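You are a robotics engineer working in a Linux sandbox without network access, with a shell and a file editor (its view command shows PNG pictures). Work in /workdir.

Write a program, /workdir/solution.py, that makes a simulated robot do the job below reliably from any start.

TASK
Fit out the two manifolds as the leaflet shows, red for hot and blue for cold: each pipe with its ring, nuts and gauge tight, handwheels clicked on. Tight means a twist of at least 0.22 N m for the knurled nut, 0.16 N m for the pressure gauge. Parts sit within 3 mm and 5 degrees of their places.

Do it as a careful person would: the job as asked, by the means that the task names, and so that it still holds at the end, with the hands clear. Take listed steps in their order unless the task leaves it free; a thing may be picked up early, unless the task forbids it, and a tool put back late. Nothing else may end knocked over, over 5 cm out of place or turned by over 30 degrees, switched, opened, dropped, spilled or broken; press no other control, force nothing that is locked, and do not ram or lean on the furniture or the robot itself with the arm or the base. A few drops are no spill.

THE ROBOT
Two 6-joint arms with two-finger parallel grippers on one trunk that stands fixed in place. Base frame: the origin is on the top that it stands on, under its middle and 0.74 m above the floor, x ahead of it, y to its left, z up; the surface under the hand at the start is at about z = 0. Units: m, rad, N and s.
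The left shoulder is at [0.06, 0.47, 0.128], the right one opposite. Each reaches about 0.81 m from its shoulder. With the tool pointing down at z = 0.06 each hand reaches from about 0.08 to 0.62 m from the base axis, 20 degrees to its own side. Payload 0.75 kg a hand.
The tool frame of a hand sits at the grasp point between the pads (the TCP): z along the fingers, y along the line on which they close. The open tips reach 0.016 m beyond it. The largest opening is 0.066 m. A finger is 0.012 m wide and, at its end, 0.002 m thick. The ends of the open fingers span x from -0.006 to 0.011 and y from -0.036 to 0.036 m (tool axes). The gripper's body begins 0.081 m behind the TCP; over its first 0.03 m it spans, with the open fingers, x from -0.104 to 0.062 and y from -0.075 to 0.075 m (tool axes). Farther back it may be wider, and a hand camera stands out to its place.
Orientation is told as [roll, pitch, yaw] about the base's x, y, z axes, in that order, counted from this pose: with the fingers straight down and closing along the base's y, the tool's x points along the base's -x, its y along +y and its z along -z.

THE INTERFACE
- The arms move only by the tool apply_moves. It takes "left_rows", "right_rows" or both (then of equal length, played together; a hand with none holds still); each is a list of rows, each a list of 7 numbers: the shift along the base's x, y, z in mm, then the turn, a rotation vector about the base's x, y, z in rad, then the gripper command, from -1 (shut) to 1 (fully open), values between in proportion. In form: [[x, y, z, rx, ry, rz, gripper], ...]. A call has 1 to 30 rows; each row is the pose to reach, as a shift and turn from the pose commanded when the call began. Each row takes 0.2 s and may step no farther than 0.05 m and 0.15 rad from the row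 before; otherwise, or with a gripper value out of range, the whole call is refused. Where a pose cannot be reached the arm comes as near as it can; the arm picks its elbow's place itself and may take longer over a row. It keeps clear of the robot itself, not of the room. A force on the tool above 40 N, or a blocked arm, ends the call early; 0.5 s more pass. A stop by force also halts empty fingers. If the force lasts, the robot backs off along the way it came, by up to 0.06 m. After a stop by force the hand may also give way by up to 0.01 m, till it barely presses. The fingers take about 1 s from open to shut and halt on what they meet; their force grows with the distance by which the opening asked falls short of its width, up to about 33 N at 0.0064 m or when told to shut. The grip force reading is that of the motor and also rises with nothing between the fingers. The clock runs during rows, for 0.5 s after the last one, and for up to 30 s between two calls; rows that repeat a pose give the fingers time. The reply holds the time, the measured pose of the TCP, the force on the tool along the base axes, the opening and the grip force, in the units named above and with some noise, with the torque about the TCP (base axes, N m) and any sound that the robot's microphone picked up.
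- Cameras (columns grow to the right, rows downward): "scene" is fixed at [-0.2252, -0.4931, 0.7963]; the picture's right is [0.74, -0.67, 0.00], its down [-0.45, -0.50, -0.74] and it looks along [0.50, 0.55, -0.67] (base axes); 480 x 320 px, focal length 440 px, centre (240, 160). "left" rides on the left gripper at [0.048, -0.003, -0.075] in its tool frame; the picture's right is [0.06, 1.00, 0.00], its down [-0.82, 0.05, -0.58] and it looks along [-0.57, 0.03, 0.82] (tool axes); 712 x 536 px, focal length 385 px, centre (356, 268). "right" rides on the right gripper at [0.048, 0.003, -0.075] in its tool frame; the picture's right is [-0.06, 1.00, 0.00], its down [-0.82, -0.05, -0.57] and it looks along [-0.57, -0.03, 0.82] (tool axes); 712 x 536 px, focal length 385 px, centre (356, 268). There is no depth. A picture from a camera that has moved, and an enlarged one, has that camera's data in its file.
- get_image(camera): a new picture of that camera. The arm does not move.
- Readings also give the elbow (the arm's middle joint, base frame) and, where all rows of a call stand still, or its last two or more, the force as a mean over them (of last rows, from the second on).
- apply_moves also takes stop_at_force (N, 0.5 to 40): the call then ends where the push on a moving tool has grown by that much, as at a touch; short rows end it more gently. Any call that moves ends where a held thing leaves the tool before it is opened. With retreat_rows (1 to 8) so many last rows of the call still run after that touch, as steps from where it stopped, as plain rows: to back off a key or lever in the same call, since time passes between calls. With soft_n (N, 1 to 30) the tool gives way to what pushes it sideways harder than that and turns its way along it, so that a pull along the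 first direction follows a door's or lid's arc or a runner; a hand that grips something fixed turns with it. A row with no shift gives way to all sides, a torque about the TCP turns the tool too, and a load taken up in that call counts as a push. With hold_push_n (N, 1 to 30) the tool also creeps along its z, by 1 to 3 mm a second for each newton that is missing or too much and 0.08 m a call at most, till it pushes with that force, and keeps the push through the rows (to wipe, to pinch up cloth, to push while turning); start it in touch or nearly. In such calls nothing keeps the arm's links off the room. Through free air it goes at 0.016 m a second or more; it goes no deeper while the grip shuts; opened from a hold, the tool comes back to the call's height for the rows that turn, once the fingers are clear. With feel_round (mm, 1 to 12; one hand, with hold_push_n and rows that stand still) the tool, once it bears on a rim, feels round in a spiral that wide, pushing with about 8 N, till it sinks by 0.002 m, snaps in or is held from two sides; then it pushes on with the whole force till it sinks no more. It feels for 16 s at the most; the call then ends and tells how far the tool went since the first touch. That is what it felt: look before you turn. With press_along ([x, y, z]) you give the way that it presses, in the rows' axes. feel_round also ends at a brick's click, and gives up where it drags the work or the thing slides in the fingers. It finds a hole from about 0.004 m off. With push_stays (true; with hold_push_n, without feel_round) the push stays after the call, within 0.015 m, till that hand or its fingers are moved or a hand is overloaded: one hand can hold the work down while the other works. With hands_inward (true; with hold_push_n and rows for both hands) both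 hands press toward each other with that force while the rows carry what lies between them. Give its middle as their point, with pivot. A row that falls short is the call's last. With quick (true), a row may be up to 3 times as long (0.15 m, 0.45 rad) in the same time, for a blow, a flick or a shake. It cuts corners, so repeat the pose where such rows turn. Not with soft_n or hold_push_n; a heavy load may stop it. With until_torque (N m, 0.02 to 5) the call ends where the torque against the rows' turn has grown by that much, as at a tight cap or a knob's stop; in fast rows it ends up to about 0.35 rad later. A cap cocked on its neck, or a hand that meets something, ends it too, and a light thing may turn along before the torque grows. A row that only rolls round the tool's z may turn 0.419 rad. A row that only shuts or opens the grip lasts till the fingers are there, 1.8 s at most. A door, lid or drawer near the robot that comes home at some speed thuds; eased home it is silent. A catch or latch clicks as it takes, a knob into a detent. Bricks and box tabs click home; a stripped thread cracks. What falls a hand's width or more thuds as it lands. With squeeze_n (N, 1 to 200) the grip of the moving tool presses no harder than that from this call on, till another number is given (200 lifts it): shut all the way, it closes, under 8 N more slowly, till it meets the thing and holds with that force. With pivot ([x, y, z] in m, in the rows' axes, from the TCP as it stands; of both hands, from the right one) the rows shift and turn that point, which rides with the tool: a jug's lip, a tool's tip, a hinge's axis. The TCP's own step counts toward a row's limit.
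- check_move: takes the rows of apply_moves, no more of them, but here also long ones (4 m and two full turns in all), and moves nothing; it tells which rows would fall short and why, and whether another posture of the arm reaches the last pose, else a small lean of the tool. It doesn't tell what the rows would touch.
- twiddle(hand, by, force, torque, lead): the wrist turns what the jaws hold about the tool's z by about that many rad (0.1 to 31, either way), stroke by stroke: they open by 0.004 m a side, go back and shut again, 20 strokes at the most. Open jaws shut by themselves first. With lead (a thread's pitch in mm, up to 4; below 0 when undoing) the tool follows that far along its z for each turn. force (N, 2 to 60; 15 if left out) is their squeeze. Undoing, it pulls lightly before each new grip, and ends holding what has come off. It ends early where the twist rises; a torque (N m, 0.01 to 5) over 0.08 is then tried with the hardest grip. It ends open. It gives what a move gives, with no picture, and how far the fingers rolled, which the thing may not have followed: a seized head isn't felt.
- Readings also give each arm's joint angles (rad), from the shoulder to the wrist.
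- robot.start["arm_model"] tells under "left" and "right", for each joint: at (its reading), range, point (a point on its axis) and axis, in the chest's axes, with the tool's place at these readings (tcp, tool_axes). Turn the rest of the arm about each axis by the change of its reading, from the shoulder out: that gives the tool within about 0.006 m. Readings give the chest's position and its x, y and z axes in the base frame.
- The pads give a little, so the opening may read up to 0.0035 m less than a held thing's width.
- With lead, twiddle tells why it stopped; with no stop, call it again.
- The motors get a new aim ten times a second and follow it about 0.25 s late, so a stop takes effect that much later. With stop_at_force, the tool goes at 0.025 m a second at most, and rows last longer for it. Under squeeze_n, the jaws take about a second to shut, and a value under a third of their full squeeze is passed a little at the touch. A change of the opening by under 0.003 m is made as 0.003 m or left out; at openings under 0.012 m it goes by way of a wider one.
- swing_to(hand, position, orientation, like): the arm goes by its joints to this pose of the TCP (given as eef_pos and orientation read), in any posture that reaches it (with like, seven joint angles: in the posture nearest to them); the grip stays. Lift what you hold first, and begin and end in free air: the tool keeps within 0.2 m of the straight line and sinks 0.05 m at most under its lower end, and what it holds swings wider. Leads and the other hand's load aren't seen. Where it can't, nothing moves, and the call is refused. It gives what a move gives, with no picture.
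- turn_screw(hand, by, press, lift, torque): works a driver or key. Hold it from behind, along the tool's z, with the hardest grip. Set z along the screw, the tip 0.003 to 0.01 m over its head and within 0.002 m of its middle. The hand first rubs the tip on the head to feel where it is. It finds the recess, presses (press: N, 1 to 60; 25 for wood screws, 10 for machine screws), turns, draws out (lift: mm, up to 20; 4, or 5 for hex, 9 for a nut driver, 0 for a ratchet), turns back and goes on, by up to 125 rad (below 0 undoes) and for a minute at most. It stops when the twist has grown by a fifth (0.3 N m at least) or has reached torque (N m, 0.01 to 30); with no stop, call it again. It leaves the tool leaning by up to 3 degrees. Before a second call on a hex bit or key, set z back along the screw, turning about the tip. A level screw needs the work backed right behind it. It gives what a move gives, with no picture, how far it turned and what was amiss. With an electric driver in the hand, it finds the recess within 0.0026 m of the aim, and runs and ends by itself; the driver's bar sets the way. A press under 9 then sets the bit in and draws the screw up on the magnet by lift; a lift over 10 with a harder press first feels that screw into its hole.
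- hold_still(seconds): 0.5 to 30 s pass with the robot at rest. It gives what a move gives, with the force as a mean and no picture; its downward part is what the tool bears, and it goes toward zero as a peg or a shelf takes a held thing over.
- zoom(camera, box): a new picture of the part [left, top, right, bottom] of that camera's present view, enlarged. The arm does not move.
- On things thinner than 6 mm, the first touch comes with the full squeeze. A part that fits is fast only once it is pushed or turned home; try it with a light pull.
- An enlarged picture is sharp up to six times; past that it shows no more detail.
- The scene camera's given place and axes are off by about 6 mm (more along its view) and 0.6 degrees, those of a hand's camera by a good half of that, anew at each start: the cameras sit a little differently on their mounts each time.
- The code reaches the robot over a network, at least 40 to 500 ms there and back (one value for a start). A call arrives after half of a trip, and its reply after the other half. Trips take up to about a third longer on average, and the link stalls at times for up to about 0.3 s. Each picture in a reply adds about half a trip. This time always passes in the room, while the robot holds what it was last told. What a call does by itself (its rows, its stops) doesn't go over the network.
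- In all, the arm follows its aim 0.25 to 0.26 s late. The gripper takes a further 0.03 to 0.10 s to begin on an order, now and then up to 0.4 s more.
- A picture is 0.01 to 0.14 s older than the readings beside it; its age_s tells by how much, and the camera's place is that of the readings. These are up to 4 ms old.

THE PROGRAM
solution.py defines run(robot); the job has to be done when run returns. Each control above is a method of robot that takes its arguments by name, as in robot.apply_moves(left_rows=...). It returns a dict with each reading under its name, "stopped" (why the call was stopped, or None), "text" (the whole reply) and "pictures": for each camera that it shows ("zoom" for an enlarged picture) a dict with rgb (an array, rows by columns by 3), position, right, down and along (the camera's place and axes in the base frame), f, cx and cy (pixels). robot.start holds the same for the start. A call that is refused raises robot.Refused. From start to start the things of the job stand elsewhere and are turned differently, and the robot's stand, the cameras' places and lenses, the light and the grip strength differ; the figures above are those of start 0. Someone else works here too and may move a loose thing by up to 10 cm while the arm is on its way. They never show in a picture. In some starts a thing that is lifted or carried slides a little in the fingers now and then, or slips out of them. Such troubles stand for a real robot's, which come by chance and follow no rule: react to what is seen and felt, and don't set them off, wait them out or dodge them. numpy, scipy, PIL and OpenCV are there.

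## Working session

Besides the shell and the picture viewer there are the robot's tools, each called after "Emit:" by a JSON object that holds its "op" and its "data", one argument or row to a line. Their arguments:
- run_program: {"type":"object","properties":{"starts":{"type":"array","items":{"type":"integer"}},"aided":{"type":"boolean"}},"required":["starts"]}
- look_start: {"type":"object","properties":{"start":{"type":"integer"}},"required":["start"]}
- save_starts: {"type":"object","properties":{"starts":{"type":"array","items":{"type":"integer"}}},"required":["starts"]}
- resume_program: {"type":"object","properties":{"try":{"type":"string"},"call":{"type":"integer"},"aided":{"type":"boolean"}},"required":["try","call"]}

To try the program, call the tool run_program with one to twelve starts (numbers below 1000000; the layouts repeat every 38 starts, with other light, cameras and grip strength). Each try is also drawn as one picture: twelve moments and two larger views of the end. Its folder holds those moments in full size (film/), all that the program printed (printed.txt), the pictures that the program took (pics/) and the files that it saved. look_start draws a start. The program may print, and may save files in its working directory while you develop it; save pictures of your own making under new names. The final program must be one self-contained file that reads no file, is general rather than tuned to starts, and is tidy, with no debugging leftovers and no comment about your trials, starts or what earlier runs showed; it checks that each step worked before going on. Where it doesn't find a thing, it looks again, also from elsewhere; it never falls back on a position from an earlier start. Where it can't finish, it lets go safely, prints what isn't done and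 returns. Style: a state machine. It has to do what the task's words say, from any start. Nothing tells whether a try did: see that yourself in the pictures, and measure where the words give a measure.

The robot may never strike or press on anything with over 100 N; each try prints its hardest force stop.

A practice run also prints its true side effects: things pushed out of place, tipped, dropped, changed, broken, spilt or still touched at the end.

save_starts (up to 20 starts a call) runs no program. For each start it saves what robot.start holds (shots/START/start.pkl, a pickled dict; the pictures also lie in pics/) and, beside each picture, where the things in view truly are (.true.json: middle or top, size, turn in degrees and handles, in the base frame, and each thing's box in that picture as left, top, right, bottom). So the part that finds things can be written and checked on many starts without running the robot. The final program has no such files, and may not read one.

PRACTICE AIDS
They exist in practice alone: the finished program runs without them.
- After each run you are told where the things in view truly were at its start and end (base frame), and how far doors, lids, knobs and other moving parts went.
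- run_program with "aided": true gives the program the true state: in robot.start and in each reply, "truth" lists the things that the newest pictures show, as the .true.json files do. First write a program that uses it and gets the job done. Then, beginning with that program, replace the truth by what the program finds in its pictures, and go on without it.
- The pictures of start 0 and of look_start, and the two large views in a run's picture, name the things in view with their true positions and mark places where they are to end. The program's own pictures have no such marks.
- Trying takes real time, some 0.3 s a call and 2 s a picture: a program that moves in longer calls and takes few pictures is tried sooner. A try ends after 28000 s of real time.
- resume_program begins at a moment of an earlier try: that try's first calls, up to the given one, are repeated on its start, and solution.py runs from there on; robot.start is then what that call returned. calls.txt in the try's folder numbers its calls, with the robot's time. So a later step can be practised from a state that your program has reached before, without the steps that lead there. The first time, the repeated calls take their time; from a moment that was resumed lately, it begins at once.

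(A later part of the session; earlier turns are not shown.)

View /workdir/v/a.png

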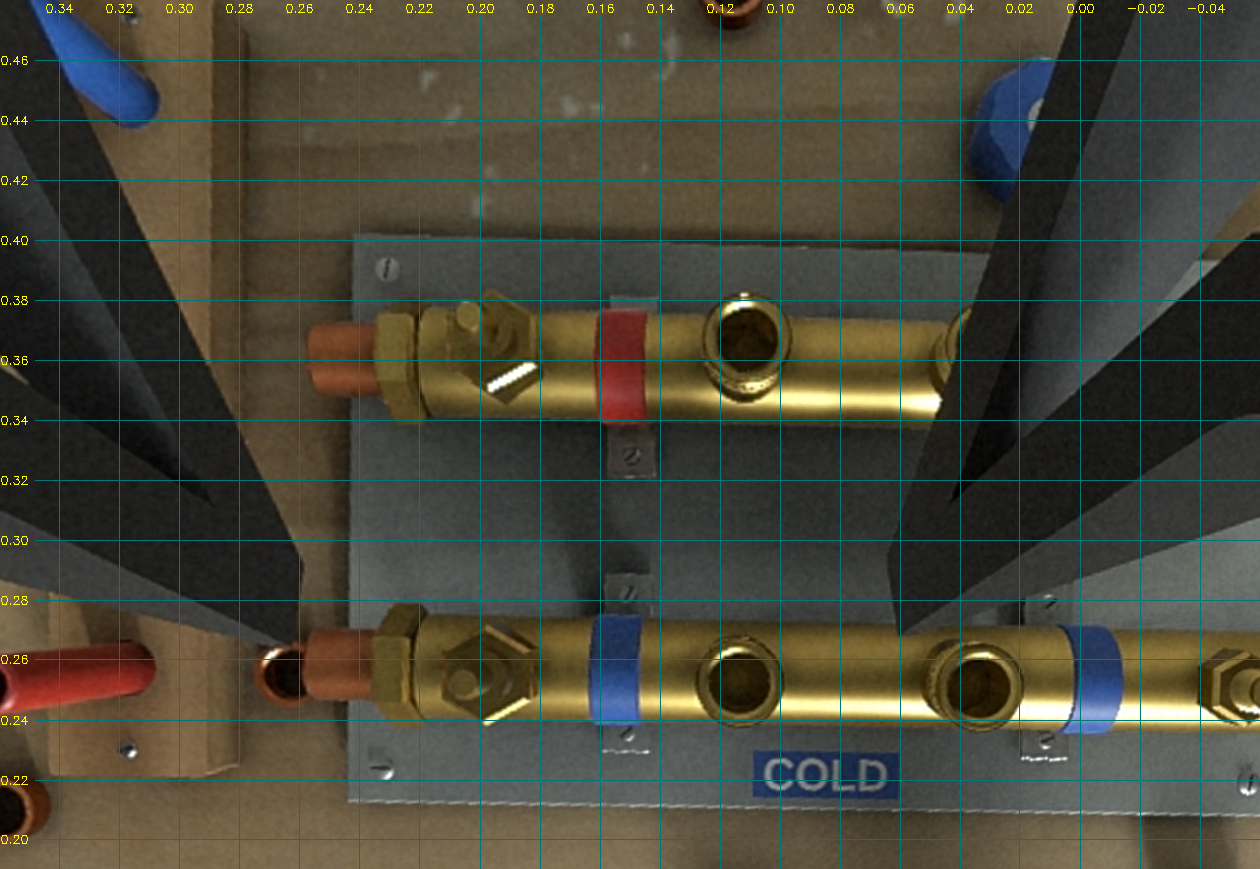

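```bash
cd /workdir; cat > dev/align.py <<'E'
import pickle,numpy as np,cv2
from scipy.spatial.transform import Rotation as Rot
from scipy.optimize import least_squares
D=pickle.load(open('runs/007_start0/data.pkl','rb'));L=D['log']
pics=[l['p']['pictures'][l['hand']] for l in L]
R,T,X=pickle.load(open('dev/poses.pkl','rb'))
a=np.linspace(0,2*np.pi,48,endpoint=False);B=[]
for i,l in enumerate(L):
    if i in (28,): continue
    for t in l['p']['truth']:
        if 'box' in t and t['name'] in('pipe stub','copper ring','knurled nut'):
            b=t['box'];r=t['size'][0]/2;z0,z1=t['foot_top_z']
            if t['name']=='pipe stub': z0=0.022
            P=np.vstack([np.c_[t['centre'][0]+r*np.cos(a),t['centre'][1]+r*np.sin(a),a*0+z] for z in (z0,z1)])
            B.append((i,P,np.array(b,float)))
o=np.array([.3,.15,0])
def tf(p):
    Ra=Rot.from_rotvec(p[:3]).as_matrix();return Ra@R,(T-o)@Ra.T*(1+p[6])+o+p[3:6],(X-o)@Ra.T*(1+p[6])+o+p[3:6]
def res(p):
    R2,T2,_=tf(p);out=[]
    for i,P,b in B:
        Q=(P-T2[i])@R2[i];u=Q[:,:2]/Q[:,2:]*385.1+[355.5,267.5]
        out.append(np.r_[u.min(0)-p[7],u.max(0)-p[8]]-b)
    return np.ravel(out)
p=np.zeros(9)
for s in (10,3,1,.6): p=least_squares(res,p,loss='cauchy',f_scale=s).x
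print(p,len(B),np.median(np.abs(res(p))))
R2,T2,X2=tf(p);pickle.dump((R2,T2,X2),open('dev/poses2.pkl','wb'))
print(np.histogram(X2[X2[:,0]<.5,2],bins=np.arange(-.005,.03,.001))[0])
for i,l in enumerate(L):
    pc=pics[i];R0=Rot.from_matrix(np.array([pc['right'],pc['down'],pc['along']]).T).as_matrix()
    tcp=np.array(l['r'][l['hand']+'_eef_pos']);dR=R2[i]@R0.T
    tt=T2[i]+dR@(tcp-pc['position'])
    print(i,l['pos'],l['ori'],np.round((tt-tcp)*1000,1),np.round(np.degrees(Rot.from_matrix(dR).as_rotvec()),2))
E
python3 dev/align.py
```

```text
[0. 0. 0. 0. 0. 0. 0. 0. 0.] 0 nan
[ 6  8  4  5 27 27  4  5  2  3  3  0  1  1  0  0  0  1  0  0  0  0  0  0
  0  1  1 11  8  1  0  1  0  0]
0 (0.25, 0.14, 0.22) (0, 0, 0) [-16.1 -12.2  -4.6] [ 3.14 -4.22  0.52]
1 (0.27, 0.12, 0.16) (0, 0, 0) [-15.3 -11.1  -5.8] [ 3.17 -4.14  0.1 ]
2 (0.27, 0.04, 0.16) (0, 0, 0) [-17.3 -13.1  -8.3] [ 3.04 -4.24  0.42]
3 (0.27, 0.2, 0.16) (0, 0, 0) [-12.6  -9.   -2.9] [ 3.46 -3.94 -0.18]
4 (0.36, 0.14, 0.16) (0, 0, 0) [-14.  -12.4  -2.3] [ 3.63 -3.77  0.24]
5 (0.3, 0.2, 0.17) (0, 0, -0.8) [-12.8  -6.   -1.2] [ 3.97 -3.73 -0.04]
6 (0.3, 0.2, 0.17) (0, 0, -1.57) [-10.4  -3.2  -0.9] [ 4.27 -3.91 -0.02]
7 (0.3, 0.1, 0.17) (0, 0, -1.57) [-12.8  -5.9  -4.6] [ 3.94 -4.16  0.32]
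8 (0.38, 0.15, 0.17) (0, 0, -2.3) [-7.8 -6.5  0.2] [ 4.51 -4.06  0.4 ]
9 (0.38, 0.12, 0.2) (0, 0, -3.1) [ -6.4 -11.3  -0.6] [ 4.33 -4.41  0.83]
10 (0.3, 0.1, 0.2) (0, 0, 0.8) [-13.6 -15.8  -4.9] [ 3.16 -4.4   0.41]
11 (0.32, 0.08, 0.2) (0, 0, 1.57) [-10.9 -17.2  -5.1] [ 3.15 -4.83  0.72]
12 (0.32, 0.2, 0.2) (0, 0, 1.57) [ -6.  -13.2  -0.6] [ 3.4  -4.14  0.32]
13 (0.28, 0.3, 0.2) (0, 0, 0) [-11.2  -7.3   1.7] [ 3.94 -3.41  0.21]
14 (0.3, 0.14, 0.25) (0, 0.5, 0) [-15.3 -14.7  -4.3] [ 5.05 -3.59  0.9 ]
15 (0.3, 0.14, 0.18) (0, 0.5, -1.0) [-13.8 -10.3  -1.8] [ 4.4  -5.02  0.34]
16 (0.2, 0.2, 0.13) (0, -0.4, -0.6) [-15.5  -5.8  -5.3] [ 2.11 -3.59 -0.89]
17 (0.25, 0.25, 0.14) (0, -0.5, -1.0) [-14.6  -1.5  -5.1] [ 3.48 -2.41 -0.84]
18 (0.15, 0.1, 0.15) (0, 0, 0) [-15.5  -8.8  -6.1] [ 2.45 -3.94 -0.24]
19 (0.42, 0.3, 0.2) (0, 0, -2.0) [-6.5 -4.4  6.9] [ 4.99 -2.97  0.47]
20 (0.25, 0.45, 0.2) (0, 0, -1.0) [-10.9   2.6   6.8] [ 4.79 -1.68  0.54]
21 (0.3, 0.3, 0.25) (0, 0, 0) [-12.8  -9.6   3.2] [ 3.99 -3.22  0.77]
22 (0.25, -0.1, 0.22) (0, 0, 0.8) [ -7.5  -9.7 -19.3] [-2.44 -7.06  1.75]
23 (0.25, -0.05, 0.2) (0, 0, 1.57) [ -9.1  -4.5 -19.7] [-2.15 -7.39  1.63]
24 (0.3, 0, 0.16) (0, 0, 1.57) [ -7.6  -3.4 -18.3] [-2.35 -7.12  1.21]
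25 (0.3, 0, 0.16) (0, -0.4, 1.2) [ -8.2  -3.4 -18.2] [-2.51 -7.33  2.91]
26 (0.2, 0, 0.16) (0, 0, 0.5) [ -5.8  -5.6 -20.8] [-1.56 -7.62  2.02]
27 (0.36, -0.05, 0.2) (0, 0, 2.0) [-11.6  -5.5 -16.7] [-2.92 -6.56  0.59]
28 (0.4, -0.15, 0.2) (0, 0, 2.0) [-15.4 -10.9 -15.6] [-3.12 -7.16  1.85]
numpy/_core/fromnumeric.py:3860: RuntimeWarning: Mean of empty slice.
  return _methods._mean(a, axis=axis, dtype=dtype,
numpy/_core/_methods.py:144: RuntimeWarning: invalid value encountered in scalar divide
  ret = ret.dtype.type(ret / rcount)
```

```bash
cd /workdir; python3 -c "
import pickle
D=pickle.load(open('runs/007_start0/data.pkl','rb'));L=D['log']
p=L[0]['p']; print(p.keys()); print(p['truth'][:3]); print(p['pictures']['left'].keys()); print(L[0]['r'].get('truth',[])[:1])"; ls runs/007_start0/pics | head; 
```

```text
dict_keys(['stopped', 'text', 'taken', 'truth', 'pictures'])
[{'name': 'pipe stub', 'centre': [0.265, 0.315, 0.044], 'size': [0.016, 0.016, 0.08], 'yaw': -90.0, 'tilt': 0, 'foot_top_z': [0.004, 0.084]}, {'name': 'copper ring', 'centre': [0.214, 0.367, 0.005], 'size': [0.022, 0.022, 0.009], 'yaw': -176.0, 'tilt': 0, 'foot_top_z': [0.0, 0.009]}, {'name': 'pipe stub', 'centre': [0.385, 0.315, 0.044], 'size': [0.016, 0.016, 0.08], 'yaw': -90.0, 'tilt': 0, 'foot_top_z': [0.004, 0.084]}]
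dict_keys(['position', 'right', 'down', 'along', 'f', 'cx', 'cy', 'age_s', 'rgb'])
[{'name': 'pipe stub', 'centre': [0.265, 0.315, 0.044], 'size': [0.016, 0.016, 0.08], 'yaw': -90.0, 'tilt': 0, 'foot_top_z': [0.004, 0.084]}]
000_left.json
000_left.png
000_right.json
000_right.png
000_scene.json
000_scene.png
003_left.json
003_left.png
007_left.json
007_left.png
```

```bash
cd /workdir; cat > /tmp/a.py <<'E'
import pickle,numpy as np,cv2
from scipy.spatial.transform import Rotation as Rot
D=pickle.load(open('runs/007_start0/data.pkl','rb'));L=D['log']
ims=[]
for r,p in D['sc']:
    if 'left' in p['pictures']:
        print(r['left_grip_width'],r['left_gripper_force']); ims.append(p['pictures']['left']['rgb'])
M=np.vstack([np.hstack(ims[:2]),np.hstack(ims[2:])])
M=(255*(M/255.)**.6).astype(np.uint8)
cv2.imwrite('v/a.png',M[...,::-1])
for i in range(8):
    s=pickle.load(open(f'shots/{i}/start.pkl','rb'))
    for h in ('left','right'):
        p=s['pictures'][h];Rt=Rot.from_euler('xyz',s[h+'_orientation']).as_matrix()@np.diag([-1,1,-1])
        print(i,h,(Rt.T@(p['position']-s[h+'_eef_pos'])*1000).round(1),(Rt.T@p['right']).round(3),(Rt.T@p['along']).round(3),end=' ')
    print()
E
python3 /tmp/a.py
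```

```text
0.05 0.1
0.0331 0.0
0.0169 0.0
0.0 25.9
0 left [ 48.9  -3.6 -75.4] [ 0.06   0.998 -0.001] [-0.573  0.035  0.819] 0 right [ 48.6   2.2 -75.4] [-0.061  0.998 -0.001] [-0.572 -0.034  0.819] 
1 left [ 47.2  -3.6 -75.8] [0.061 0.998 0.001] [-0.572  0.034  0.819] 1 right [ 47.6   2.1 -75.4] [-0.059  0.998  0.002] [-0.573 -0.035  0.819] 
2 left [ 48.5  -2.5 -75.2] [ 0.059  0.998 -0.001] [-0.575  0.035  0.817] 2 right [ 48.5   3.3 -75. ] [-0.061  0.998 -0.001] [-0.576 -0.034  0.817] 
3 left [ 48.1  -4.  -75.8] [ 0.058  0.998 -0.   ] [-0.573  0.033  0.819] 3 right [ 48.3   2.  -75.1] [-0.061  0.998 -0.001] [-0.574 -0.035  0.818] 
4 left [ 47.   -2.9 -75.5] [ 0.058  0.998 -0.   ] [-0.577  0.034  0.816] 4 right [ 47.2   2.6 -75.5] [-0.06   0.998 -0.   ] [-0.576 -0.034  0.817] 
5 left [ 48.3  -3.7 -75.6] [0.059 0.998 0.001] [-0.574  0.034  0.818] 5 right [ 48.3   2.3 -75.3] [-0.06   0.998  0.001] [-0.573 -0.035  0.819] 
6 left [ 46.9  -2.4 -75.5] [0.061 0.998 0.002] [-0.573  0.033  0.819] 6 right [ 47.3   2.7 -75.2] [-0.06   0.998  0.002] [-0.572 -0.036  0.819] 
7 left [ 48.4  -3.8 -75.5] [ 0.06   0.998 -0.001] [-0.574  0.035  0.818] 7 right [ 48.3   2.6 -75.2] [-0.06   0.998  0.   ] [-0.574 -0.035  0.818] 
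```

View /workdir/v/a.png

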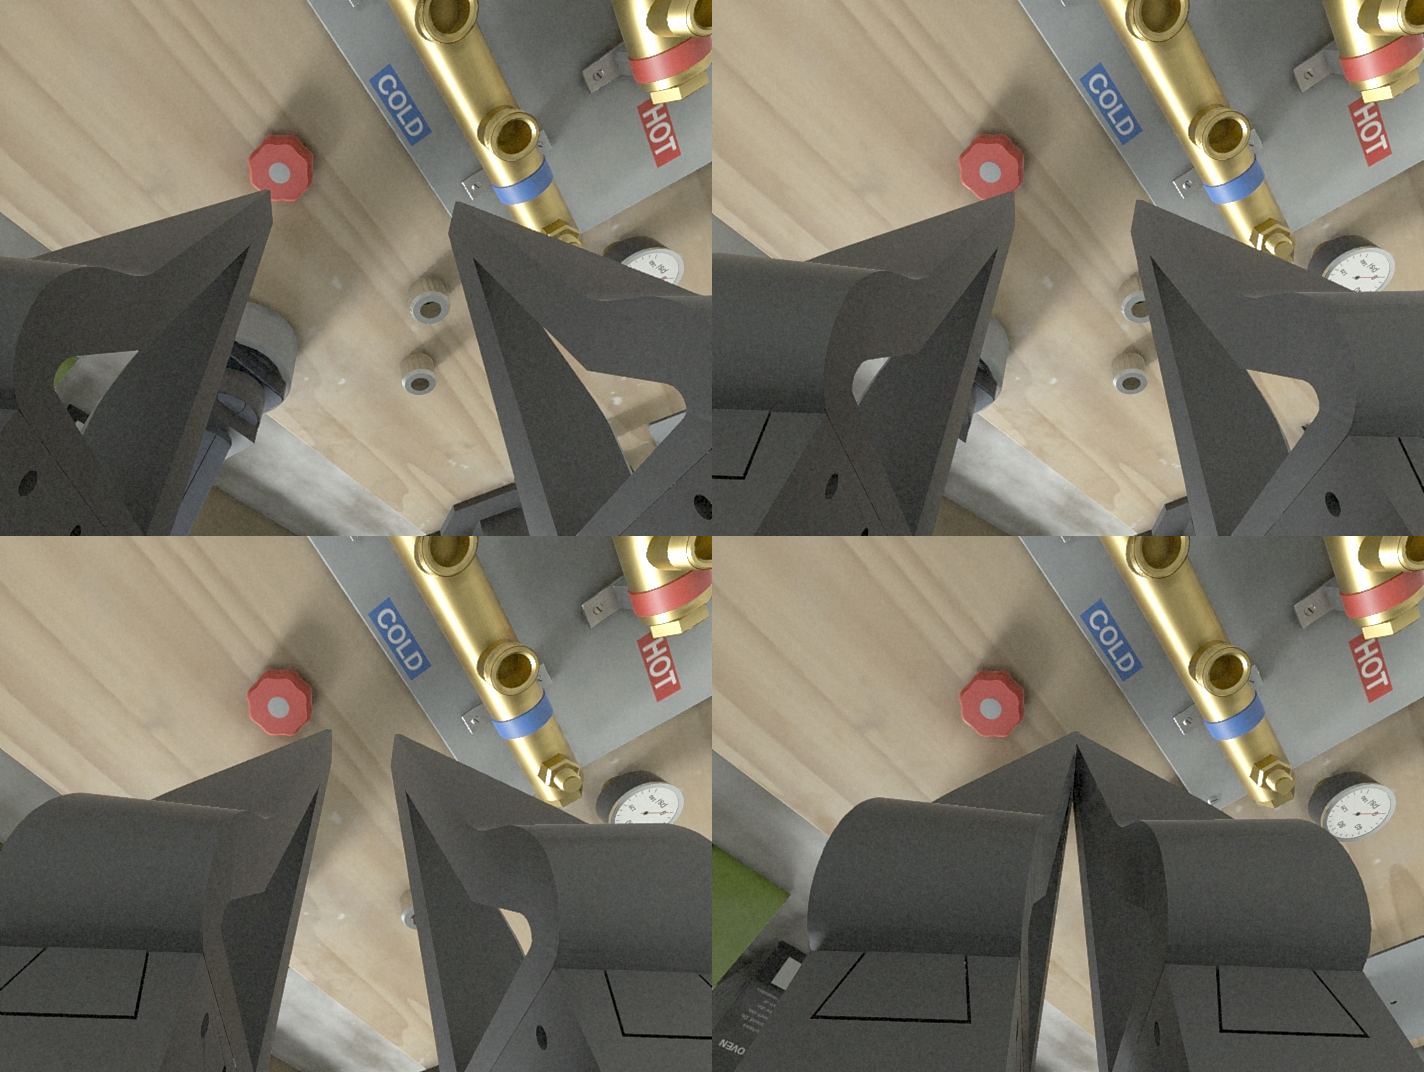

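```bash
cd /workdir; cat > /tmp/a.py <<'E'
import pickle,numpy as np,cv2
D=pickle.load(open('runs/007_start0/data.pkl','rb'));L=D['log']
pics=[l['p']['pictures'][l['hand']] for l in L]
R,T,X=pickle.load(open('dev/poses.pkl','rb'))
def view(i,p0,u,v,w,h,s):
    a,b=np.meshgrid(np.arange(int(w*s))/s,np.arange(int(h*s))/s)
    Q=(np.array(p0)+a[...,None]*np.array(u)+b[...,None]*np.array(v)-T[i])@R[i]
    return cv2.remap(pics[i]['rgb'],(Q[...,0]/Q[...,2]*385.1+355.5).astype('f'),(Q[...,1]/Q[...,2]*385.1+267.5).astype('f'),cv2.INTER_CUBIC)
s=4000;out=[]
for i,x in ((18,.25),(9,.25),(16,.25)):
    im=view(i,[x,.26,.11],[0,-1,0],[0,0,-1],.34,.11,s)
    for z in np.arange(0,.11,.01): cv2.putText(im,f'{z:.2f}',(0,int((.11-z)*s)+4),0,.4,(255,255,0)); cv2.line(im,(35,int((.11-z)*s)),(1500,int((.11-z)*s)),(0,120,120))
    for y in np.arange(-.06,.26,.02): cv2.putText(im,f'{y:.2f}',(int((.26-y)*s)-14,12),0,.4,(255,255,0)); cv2.line(im,(int((.26-y)*s),15),(int((.26-y)*s),870),(0,120,120))
    out.append(im);print(T[i])
cv2.imwrite('v/a.png',np.vstack(out)[...,::-1])
sc=D['start']['pictures']['scene'];Rs=np.array([sc['right'],sc['down'],sc['along']]).T
def ray(u,v): 
    return Rs@np.array([(150+u/5.926-240)/sc['f'],(90+v/5.926-160)/sc['f'],1])
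def atz(u,v,z): d=ray(u,v);return sc['position']+d*(z-sc['position'][2])/d[2]
def atx(u,v,x): d=ray(u,v);return sc['position']+d*(x-sc['position'][0])/d[0]
for uv in ((123,200),(229,146),(330,94),(426,47)): print('pipe',atz(*uv,.084).round(4))
for uv in ((145,440),(645,857),(971,611),(346,596),(373,576),(452,640),(426,660),(760,593),(785,571),(874,634),(849,655)): print('plate',atz(*uv,.012).round(4))
for uv in ((46,315),(106,366),(514,143)): print('rack',atz(*uv,.022).round(4))
for uv in ((1194,656),(1293,712),(1367,655),(1270,591)): print('stand',atz(*uv,.012).round(4))
for z in (.065,.07,.075,.08,.09):
    print(z,[atz(*uv,z).round(4)[:2].tolist() for uv in ((411,417),(517,497),(574,320),(681,395),(303,312),(465,221),(658,607))])
E
python3 /tmp/a.py
```

```text
[0.0814163  0.08702369 0.2113802 ]
[0.41543768 0.1082033  0.2716444 ]
[0.11961743 0.23127691 0.16705071]
pipe [0.267  0.3191 0.084 ]
pipe [0.3271 0.3196 0.084 ]
pipe [0.3875 0.3204 0.084 ]
pipe [0.4465 0.3196 0.084 ]
plate [0.2212 0.2517 0.012 ]
plate [ 0.2229 -0.0648  0.012 ]
plate [ 0.412  -0.0641  0.012 ]
plate [0.2262 0.1172 0.012 ]
plate [0.242  0.1185 0.012 ]
plate [0.2424 0.0686 0.012 ]
plate [0.2273 0.0673 0.012 ]
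plate [0.3549 0.002  0.012 ]
plate [0.3719 0.0038 0.012 ]
plate [ 0.3726 -0.0458  0.012 ]
plate [ 0.3564 -0.0468  0.012 ]
rack [0.2322 0.3425 0.022 ]
rack [0.2317 0.2943 0.022 ]
rack [0.4821 0.2961 0.022 ]
stand [ 0.4598 -0.1419  0.012 ]
stand [ 0.4643 -0.1869  0.012 ]
stand [ 0.5123 -0.189   0.012 ]
stand [ 0.5131 -0.1408  0.012 ]
0.065 [[0.2816, 0.1379], [0.282, 0.0722], [0.375, 0.138], [0.3747, 0.0716], [0.2911, 0.2219], [0.3861, 0.2228], [0.2811, -0.01]]
0.07 [[0.2781, 0.1336], [0.2785, 0.0684], [0.3709, 0.1337], [0.3706, 0.0677], [0.2875, 0.217], [0.382, 0.2179], [0.2777, -0.0133]]
0.075 [[0.2746, 0.1293], [0.275, 0.0645], [0.3667, 0.1294], [0.3665, 0.0639], [0.284, 0.2122], [0.3778, 0.213], [0.2742, -0.0167]]
0.08 [[0.2712, 0.1249], [0.2716, 0.0606], [0.3626, 0.125], [0.3624, 0.06], [0.2805, 0.2073], [0.3736, 0.2081], [0.2707, -0.02]]
0.09 [[0.2642, 0.1163], [0.2646, 0.0529], [0.3544, 0.1164], [0.3542, 0.0523], [0.2734, 0.1975], [0.3652, 0.1983], [0.2638, -0.0266]]
```

View /workdir/v/a.png

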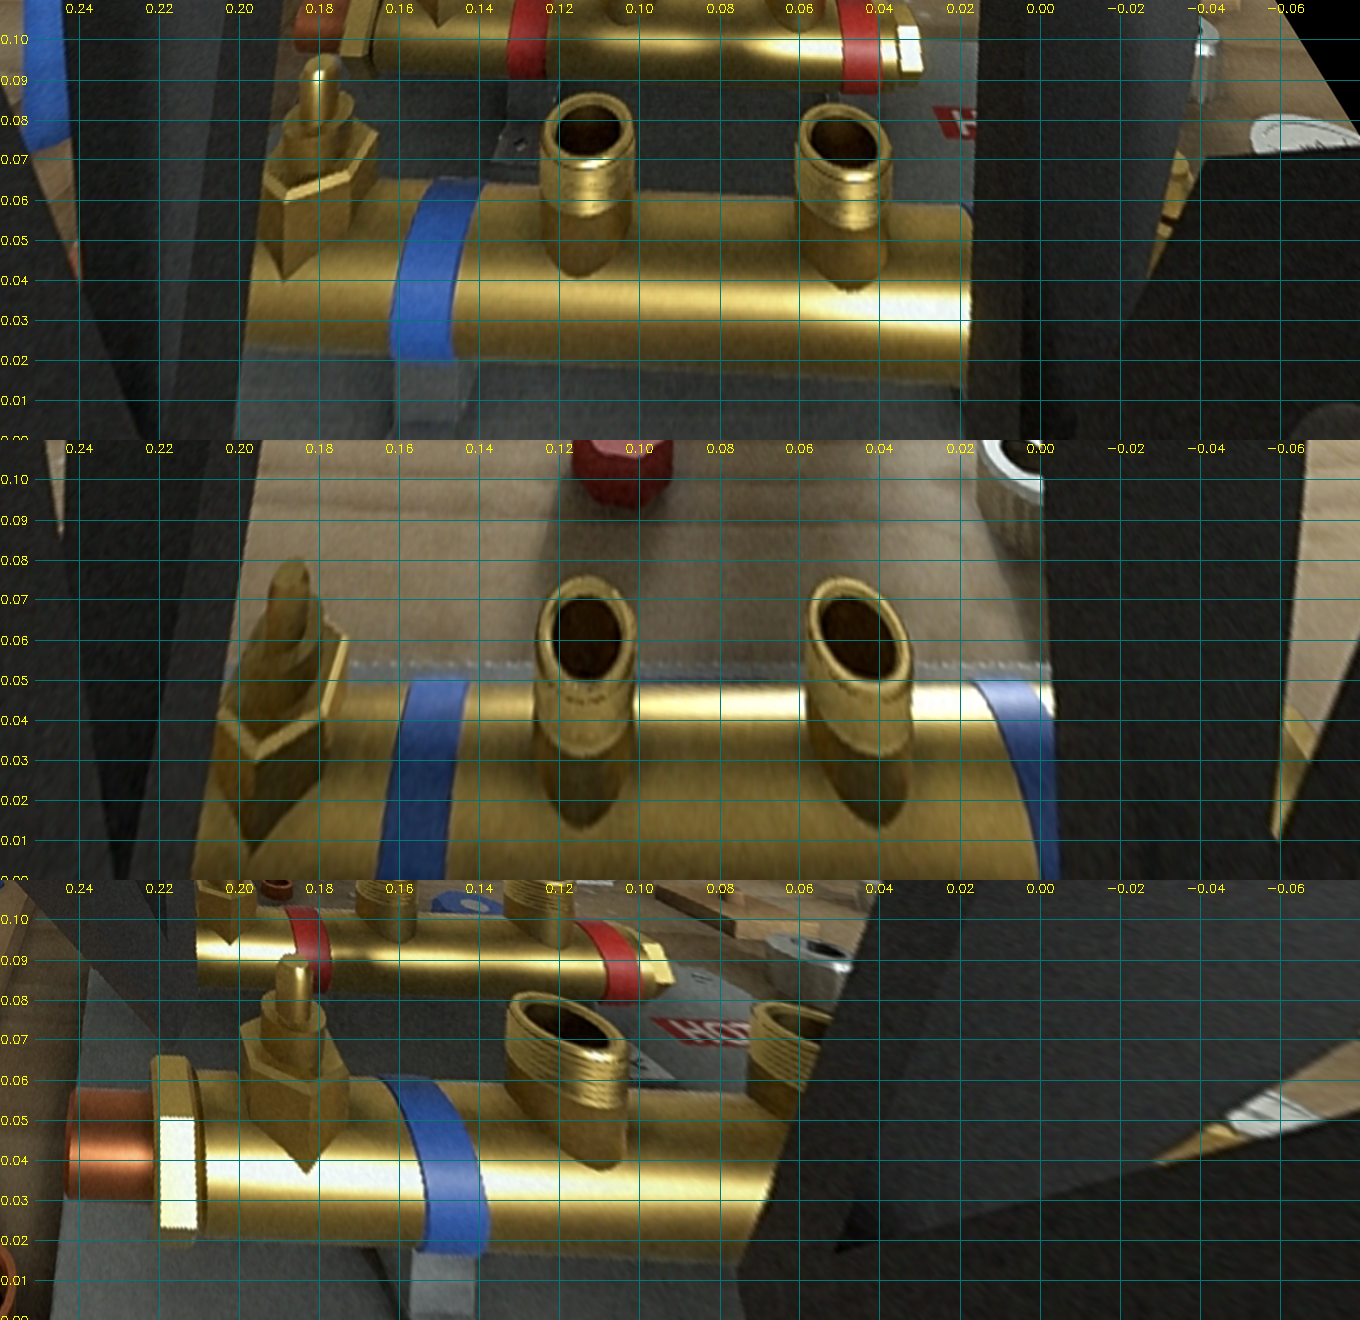

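```bash
cd /workdir; cat > dev/edges.py <<'E'
import numpy as np, cv2
from scipy.spatial.transform import Rotation as Rot
X_,Y_,Z_=np.eye(3)
def unit(v): return v/np.linalg.norm(v,axis=-1,keepdims=True)
def turn(v): return Rot.from_rotvec(v).as_matrix()
def pose(R=np.eye(3),p=(0,0,0)):
    T=np.eye(4);T[:3,:3]=R;T[:3,3]=p;return T
def inv(T): return pose(T[:3,:3].T,-T[:3,:3].T@T[:3,3])
def carry(T,P): return np.asarray(P)@T[:3,:3].T+T[:3,3]
BLUE,RED,GOLD,LIGHT,ANY,WARM=range(6)
def across(a):
    u=unit(np.cross(a,X_ if abs(a[0])<.9 else Y_));return u,np.cross(a,u)
class Sketch:
    """Edge points: place, tangent, a direction to the side that has less of the colour, and that colour."""
    def __init__(s,eye): s.eye=eye;s.rows=[];s.tags=[]
    def add(s,P,T,out,colour,tag):
        n=len(P);s.rows.append(np.c_[P,np.broadcast_to(T,(n,3)),np.broadcast_to(out,(n,3)),np.full(n,colour)]);s.tags+=[tag]*n
    def line(s,a,b,out,colour,n,tag=''):
        a,b=np.array(a,float),np.array(b,float);t=(np.arange(n)+.5)[:,None]/n
        s.add(a+t*(b-a),unit(b-a),out,colour,tag)
    def circle(s,c,axis,r,colour,n,out=1,tag=''):
        u,v=across(axis);t=(np.arange(n)[:,None]+.5)*2*np.pi/n;d=np.cos(t)*u+np.sin(t)*v
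        s.add(c+r*d,np.cross(axis,d),d*out if np.isscalar(out) else out,colour,tag)
    def flanks(s,a,b,r,colour,n,tag=''):
        a,b=np.array(a,float),np.array(b,float);ax=unit(b-a);e=s.eye-a;e=e-ax*(e@ax);dist=max(np.linalg.norm(e),1e-6);e/=dist
        c=min(r/dist,1.)
        for k in (1,-1):
            d=c*e+k*np.sqrt(1-c*c)*np.cross(ax,e);s.line(a+r*d,b+r*d,d+1e-9,colour,n,tag)
    def panel(s,x0,x1,y0,y1,z,colour,n,sign=1,tag=''):
        s.line((x0,y0,z),(x0,y1,z),-X_*sign,colour,n[1],tag);s.line((x1,y0,z),(x1,y1,z),X_*sign,colour,n[1],tag)
        s.line((x0,y0,z),(x1,y0,z),-Y_*sign,colour,n[0],tag);s.line((x0,y1,z),(x1,y1,z),Y_*sign,colour,n[0],tag)
    def array(s): return np.vstack(s.rows)
def hidden(P,eye,rods,slack=0.0004):
    """Which points the solid cylinders (a, b, radius) hide from the eye."""
    out=np.zeros(len(P),bool);d=eye-P
    for a,b,r in rods:
        a=np.array(a,float);ax=np.array(b,float)-a;L=np.linalg.norm(ax);ax/=L
        w=P-a;h=w@ax;dh=d@ax;dh=np.where(abs(dh)<1e-9,1e-9,dh);w=w-h[:,None]*ax;e=d-dh[:,None]*ax
        t0,t1=(slack-h)/dh,(L-slack-h)/dh
        lo,hi=np.maximum(np.minimum(t0,t1),0),np.minimum(np.maximum(t0,t1),1)
        t=np.clip(-(w*e).sum(1)/((e*e).sum(1)+1e-12),lo,hi)
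        out|=(lo<hi)&(((w+t[:,None]*e)**2).sum(1)<(r-slack)**2)
    return out
class View:
    def __init__(s,pic):
        s.rgb=pic['rgb'].astype(np.float32);s.f=pic['f'];s.c=np.array([pic['cx'],pic['cy']])-.5
        s.given=pose(Rot.from_matrix(np.array([pic['right'],pic['down'],pic['along']]).T).as_matrix(),pic['position'])
        s.free=np.ones(s.rgb.shape[:2],bool)
    def pixel(s,Q): return Q[...,:2]/np.maximum(Q[...,2:],1e-3)*s.f+s.c
    def sees(s,uv,edge=4):
        h,w=s.free.shape;u=np.round(uv).astype(int)
        return (u[:,0]>=edge)&(u[:,0]<w-edge)&(u[:,1]>=edge)&(u[:,1]<h-edge)&s.free[u[:,1].clip(0,h-1),u[:,0].clip(0,w-1)]
    def frame(s,T,E):
        """Pixels and outward normals of edge points E, whose frame lies at T in the camera."""
        Q=carry(T,E[:,:3]);uv=s.pixel(Q);t=s.pixel(Q+1e-4*E[:,3:6]@T[:3,:3].T)-uv;o=s.pixel(Q+1e-4*E[:,6:9]@T[:3,:3].T)-uv
        n=np.c_[t[:,1],-t[:,0]]/(np.linalg.norm(t,axis=1,keepdims=True)+1e-12)
        return Q,uv,n*np.where((n*o).sum(1)<0,-1,1)[:,None]
    def probe(s,uv,n,colour,reach,keep=3):
        """Offsets along the normals of the best edges of each point's colour, and their strengths."""
        off=np.arange(-reach-3,reach+3.01,.5);t=np.c_[-n[:,1],n[:,0]]
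        G=(uv[:,None]+off[None,:,None]*n[:,None]).astype(np.float32)
        c=sum(cv2.remap(s.rgb,G+(k*t[:,None]).astype(np.float32),None,cv2.INTER_LINEAR,borderMode=cv2.BORDER_REPLICATE) for k in (-1.2,0,1.2))/3
        a,b=(c[:,:-10]+c[:,1:-9]+c[:,2:-8])/3,(c[:,10:]+c[:,9:-1]+c[:,8:-2])/3
        def hues(c):
            R,G,B=np.moveaxis(c,-1,0);S=R+G+B+25
            return np.stack([(B-R)/S,(R-G)/S,(G-B)/S*1.5,np.log(S)*.3,(R-B)/S*1.5])
        d=hues(c[:,3:-7]+c[:,4:-6]*0)-hues(c[:,7:-3])
        d=np.concatenate([d[:4],np.sqrt((d[:4]**2).sum(0))[None],d[4:]])
        g=d[colour.astype(int),np.arange(len(uv))]
        peak=np.zeros_like(g);peak[:,1:-1]=np.where((g[:,1:-1]>=g[:,:-2])&(g[:,1:-1]>g[:,2:]),g[:,1:-1],0)
        k=np.argsort(-peak,1)[:,:keep];i=np.arange(len(uv))[:,None]
        step=b[i,k]-a[i,k];mid=c[i[...,None],k[...,None]+np.arange(3,8)]-a[i,k][:,:,None]
        share=((mid*step[:,:,None]).sum(-1)/((step**2).sum(-1)[...,None]+1e-6)).clip(-.1,1.1)
        return off[k+5]+(1.25-share.sum(-1)*.5),peak[i,k]
E
cat > dev/geo.py <<'E'
import pickle,sys;sys.path.insert(0,'dev')
from edges import *
D=pickle.load(open('runs/007_start0/data.pkl','rb'));L=D['log']
V=[View(l['p']['pictures'][l['hand']]) for l in L]
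for h in ('left','right'):
    st=np.array([v.rgb.max(2) for v,l in zip(V,L) if l['hand']==h]);m=(np.median(st,0)<75).astype(np.uint8); m[:170]=0
    for v,l in zip(V,L):
        if l['hand']==h: v.free=cv2.dilate(m,np.ones((11,11)))==0
P0=dict(px=.095,py0=-.068,py1=.248,pz=.012,xc=.2685,xh=.3615,zt=.046,rt=.016,rb=.0165,b1a=.163,b1b=.148,b2a=.022,b2b=.007,h2a=.036,h2b=.021,
 ya=.12,yb=.055,zp=.08,ri=.0088,ro=.012,ys=.19,zs=.097,rs=.0045,yn=-.025,zn=.083,rn=.0062,
 c0=.2245,c1=.2405,c2=.064,c3=.114,h0=.353,h1=.369,h2=-.05,h3=0.,rc=.011,yc=.25,rp=.008,rpi=.006)
def model(p,eye):
    g=type('G',(),p);s=Sketch(eye);rods=[]
    s.panel(.315-g.px,.315+g.px,g.py0,g.py1,g.pz,WARM,(24,36),-1,'plate')
    E=s.rows
    s.panel(g.c0,g.c1,g.c2,g.c3,g.pz,BLUE,(4,10),1,'cold');s.panel(g.h0,g.h1,g.h2,g.h3,g.pz,RED,(4,10),1,'hot')
    for x,col,end,bands in ((g.xc,BLUE,-.045,((g.b1a,g.b1b),(g.b2a,g.b2b))),(g.xh,RED,.02,((g.b1a,g.b1b),(g.h2a,g.h2b)))):
        rods+=[((x,end-.012,g.zt),(x,.215,g.zt),g.rt),((x,.213,g.zt),(x,.226,g.zt),.021),((x,.22,g.zt),(x,g.yc,g.zt),g.rc),((x,g.ys,g.zt),(x,g.ys,.074),.016),((x,g.ys,g.zt),(x,g.ys,g.zs),g.rs)]
        s.flanks((x,bands[1][0]+.002,g.zt),(x,bands[0][1]-.002,g.zt),g.rt,GOLD,24,'tube');s.flanks((x,bands[0][0]+.002,g.zt),(x,.208,g.zt),g.rt,GOLD,8,'tube')
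        if col==BLUE: s.flanks((x,end,g.zt),(x,bands[1][1]-.002,g.zt),g.rt,GOLD,10,'tube')
        for a,b in bands:
            s.circle(np.array([x,a,g.zt]),Y_,g.rb,col,24,Y_,'band');s.circle(np.array([x,b,g.zt]),Y_,g.rb,col,24,-Y_,'band')
        for y in (g.ya,g.yb):
            c=np.array([x,y,g.zp]);s.circle(c,Z_,g.ri,LIGHT,24,-1,'bore');s.circle(c,Z_,g.ro,ANY,24,1,'rim');rods.append(((x,y,g.zt),c,g.ro))
        s.circle(np.array([x,g.ys,g.zs]),Z_,g.rs,ANY,12,1,'stem');s.flanks((x,g.ys,g.zs-.011),(x,g.ys,g.zs-.002),g.rs+.0003,ANY,4,'stemside')
        s.flanks((x,.228,g.zt),(x,.246,g.zt),g.rc,RED,4,'inlet')
    s.circle(np.array([g.xc,g.yn,g.zn]),Z_,g.rn,ANY,16,1,'nipple');rods+=[((g.xc,g.yn,g.zt),(g.xc,g.yn,.07),.011),((g.xc,g.yn,g.zt),(g.xc,g.yn,g.zn),g.rn)]
    for k,x in enumerate((.265,.325,.385,.445)):
        col=(RED,BLUE)[k%2];s.flanks((x,.315,.026),(x,.315,.082),g.rp,col,10,'pipe');s.circle(np.array([x,.315,.084]),Z_,g.rpi,LIGHT,16,-1,'pipebore');rods.append(((x,.315,0),(x,.315,.084),g.rp))
    E=s.array();tags=np.array(s.tags);vis=~hidden(E[:,:3],eye,rods)
    near=(tags=='plate')&(((eye-E[:,:3])*E[:,6:9]).sum(1)<0);vis&=~near
    return E,vis,tags
if __name__=='__main__':
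    import os
    if os.path.exists('dev/geo.pkl'): p,C=pickle.load(open('dev/geo.pkl','rb'));p={**P0,**p};sched=[2.5]*4
    else:
        R,T,_=pickle.load(open('dev/poses.pkl','rb'));p=dict(P0)
        G=pose(turn([-.02,0,.012]));G[:3,3]=np.array([.2685,.12,.08])-G[:3,:3]@[.257,.113,.069]
        C=[G@pose(r,t) for r,t in zip(R,T)];sched=[14,14,12,10,8,8,6,6,4,4,3,3,2.5,2.5]
    keys=list(p);nk=len(keys)
    for it,reach in enumerate(sched):
        H=np.zeros((nk+6*len(V),)*2);b=np.zeros(len(H));allr=[];allt=[]
        for i,v in enumerate(V):
            eye=C[i][:3,3];E,vis,tags=model(p,eye);Q,uv,n=v.frame(inv(C[i]),E);m=vis&v.sees(uv)&(Q[:,2]>.03)
            off,st=v.probe(uv[m],n[m],E[m,9],reach)
            k=np.argmax(st*np.exp(-.5*(off/reach*1.5)**2),1);r=off[np.arange(len(k)),k];st=st[np.arange(len(k)),k]
            w=(st>.04)*np.minimum(st/.12,1)/(1+(r/(reach*.25))**2)
            J=np.zeros((m.sum(),nk+6))
            for j,kk in enumerate(keys):
                E2=model({**p,kk:p[kk]+1e-5},eye)[0][m] if it%1==0 else 0
                J[:,j]=((v.pixel(carry(inv(C[i]),E2[:,:3]))-uv[m])*n[m]).sum(1)/1e-5
            for j in range(6):
                d=np.zeros(6);d[j]=1e-5;J[:,nk+j]=((v.pixel(carry(inv(C[i]@pose(turn(d[3:]),d[:3])),E[m,:3]))-uv[m])*n[m]).sum(1)/1e-5
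            idx=np.r_[np.arange(nk),nk+6*i+np.arange(6)];H[np.ix_(idx,idx)]+=J.T@(J*w[:,None]);b[idx]+=J.T@(w*r)
            allr+=list(r[st>.04]);allt+=list(tags[m][st>.04])
        H+=np.diag(np.r_[np.full(nk,1e6),np.tile([1e6]*3+[1e5]*3,len(V))]);dx=np.linalg.solve(H,b)*1.3
        for j,kk in enumerate(keys): p[kk]+=dx[j]
        for i in range(len(V)): d=dx[nk+6*i:nk+6*i+6];C[i]=C[i]@pose(turn(d[3:]),d[:3])
        allr=np.array(allr);allt=np.array(allt);print(reach,len(allr),np.median(abs(allr)),flush=True)
    print({k:round(float(v)*1000,2) for k,v in p.items()});print({str(t):(round(np.median(abs(allr[allt==t])),2),round(np.median(allr[allt==t]),2)) for t in set(allt)})
    pickle.dump((p,C),open('dev/geo.pkl','wb'))
    out=[]
    for i in (1,16,7,23):
        v=V[i];E,vis,tags=model(p,C[i][:3,3]);Q,uv,n=v.frame(inv(C[i]),E);m=vis&v.sees(uv);im=v.rgb.astype(np.uint8).copy()
        for u in uv[m]: cv2.circle(im,tuple(np.round(u*8).astype(int)),8,(0,255,0),-1,cv2.LINE_AA,3)
        out.append(im[:400])
    cv2.imwrite('v/a.png',np.vstack([np.hstack(out[:2]),np.hstack(out[2:])])[...,::-1])
E
time python3 dev/geo.py
```

```text
14 9955 2.5923595428466797
14 10019 0.8367985486984253
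12 10127 0.3689687252044678
10 10089 0.2893327474594116
8 10064 0.27115458250045776
8 10068 0.26744234561920166
6 10022 0.2634637653827667
6 10025 0.2567635774612427
4 9972 0.25322937965393066
4 9978 0.24439603090286255
3 9925 0.2416222095489502
3 9914 0.2348402738571167
2.5 9882 0.23218685388565063
2.5 9882 0.2277151644229889
{'px': 95.0, 'py0': -69.89, 'py1': 249.75, 'pz': 11.63, 'xc': 269.09, 'xh': 361.14, 'zt': 41.9, 'rt': 15.63, 'rb': 15.88, 'b1a': 163.27, 'b1b': 148.74, 'b2a': 21.19, 'b2b': 6.72, 'h2a': 39.3, 'h2b': 24.72, 'ya': 119.98, 'yb': 55.01, 'zp': 78.49, 'ri': 8.27, 'ro': 8.27, 'ys': 189.98, 'zs': 92.87, 'rs': 3.37, 'yn': -24.62, 'zn': 78.12, 'rn': 5.25, 'c0': 224.19, 'c1': 240.05, 'c2': 63.07, 'c3': 112.86, 'h0': 353.36, 'h1': 369.34, 'h2': -52.02, 'h3': -2.11, 'rc': 10.67, 'yc': 250.0, 'rp': 7.85, 'rpi': 5.74}
{'stemside': (np.float64(1.12), np.float64(0.81)), 'nipple': (np.float64(0.56), np.float64(0.08)), 'tube': (np.float64(0.27), np.float64(-0.02)), 'bore': (np.float64(0.23), np.float64(0.06)), 'hot': (np.float64(0.27), np.float64(0.05)), 'rim': (np.float64(0.23), np.float64(-0.06)), 'inlet': (np.float64(0.2), np.float64(-0.02)), 'cold': (np.float64(0.15), np.float64(-0.0)), 'pipe': (np.float64(0.21), np.float64(-0.05)), 'band': (np.float64(0.22), np.float64(0.04)), 'plate': (np.float64(0.16), np.float64(0.02)), 'stem': (np.float64(0.31), np.float64(-0.12)), 'pipebore': (np.float64(0.18), np.float64(0.04))}
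real	1m33.824s
user	1m34.951s
sys	0m0.328s
```

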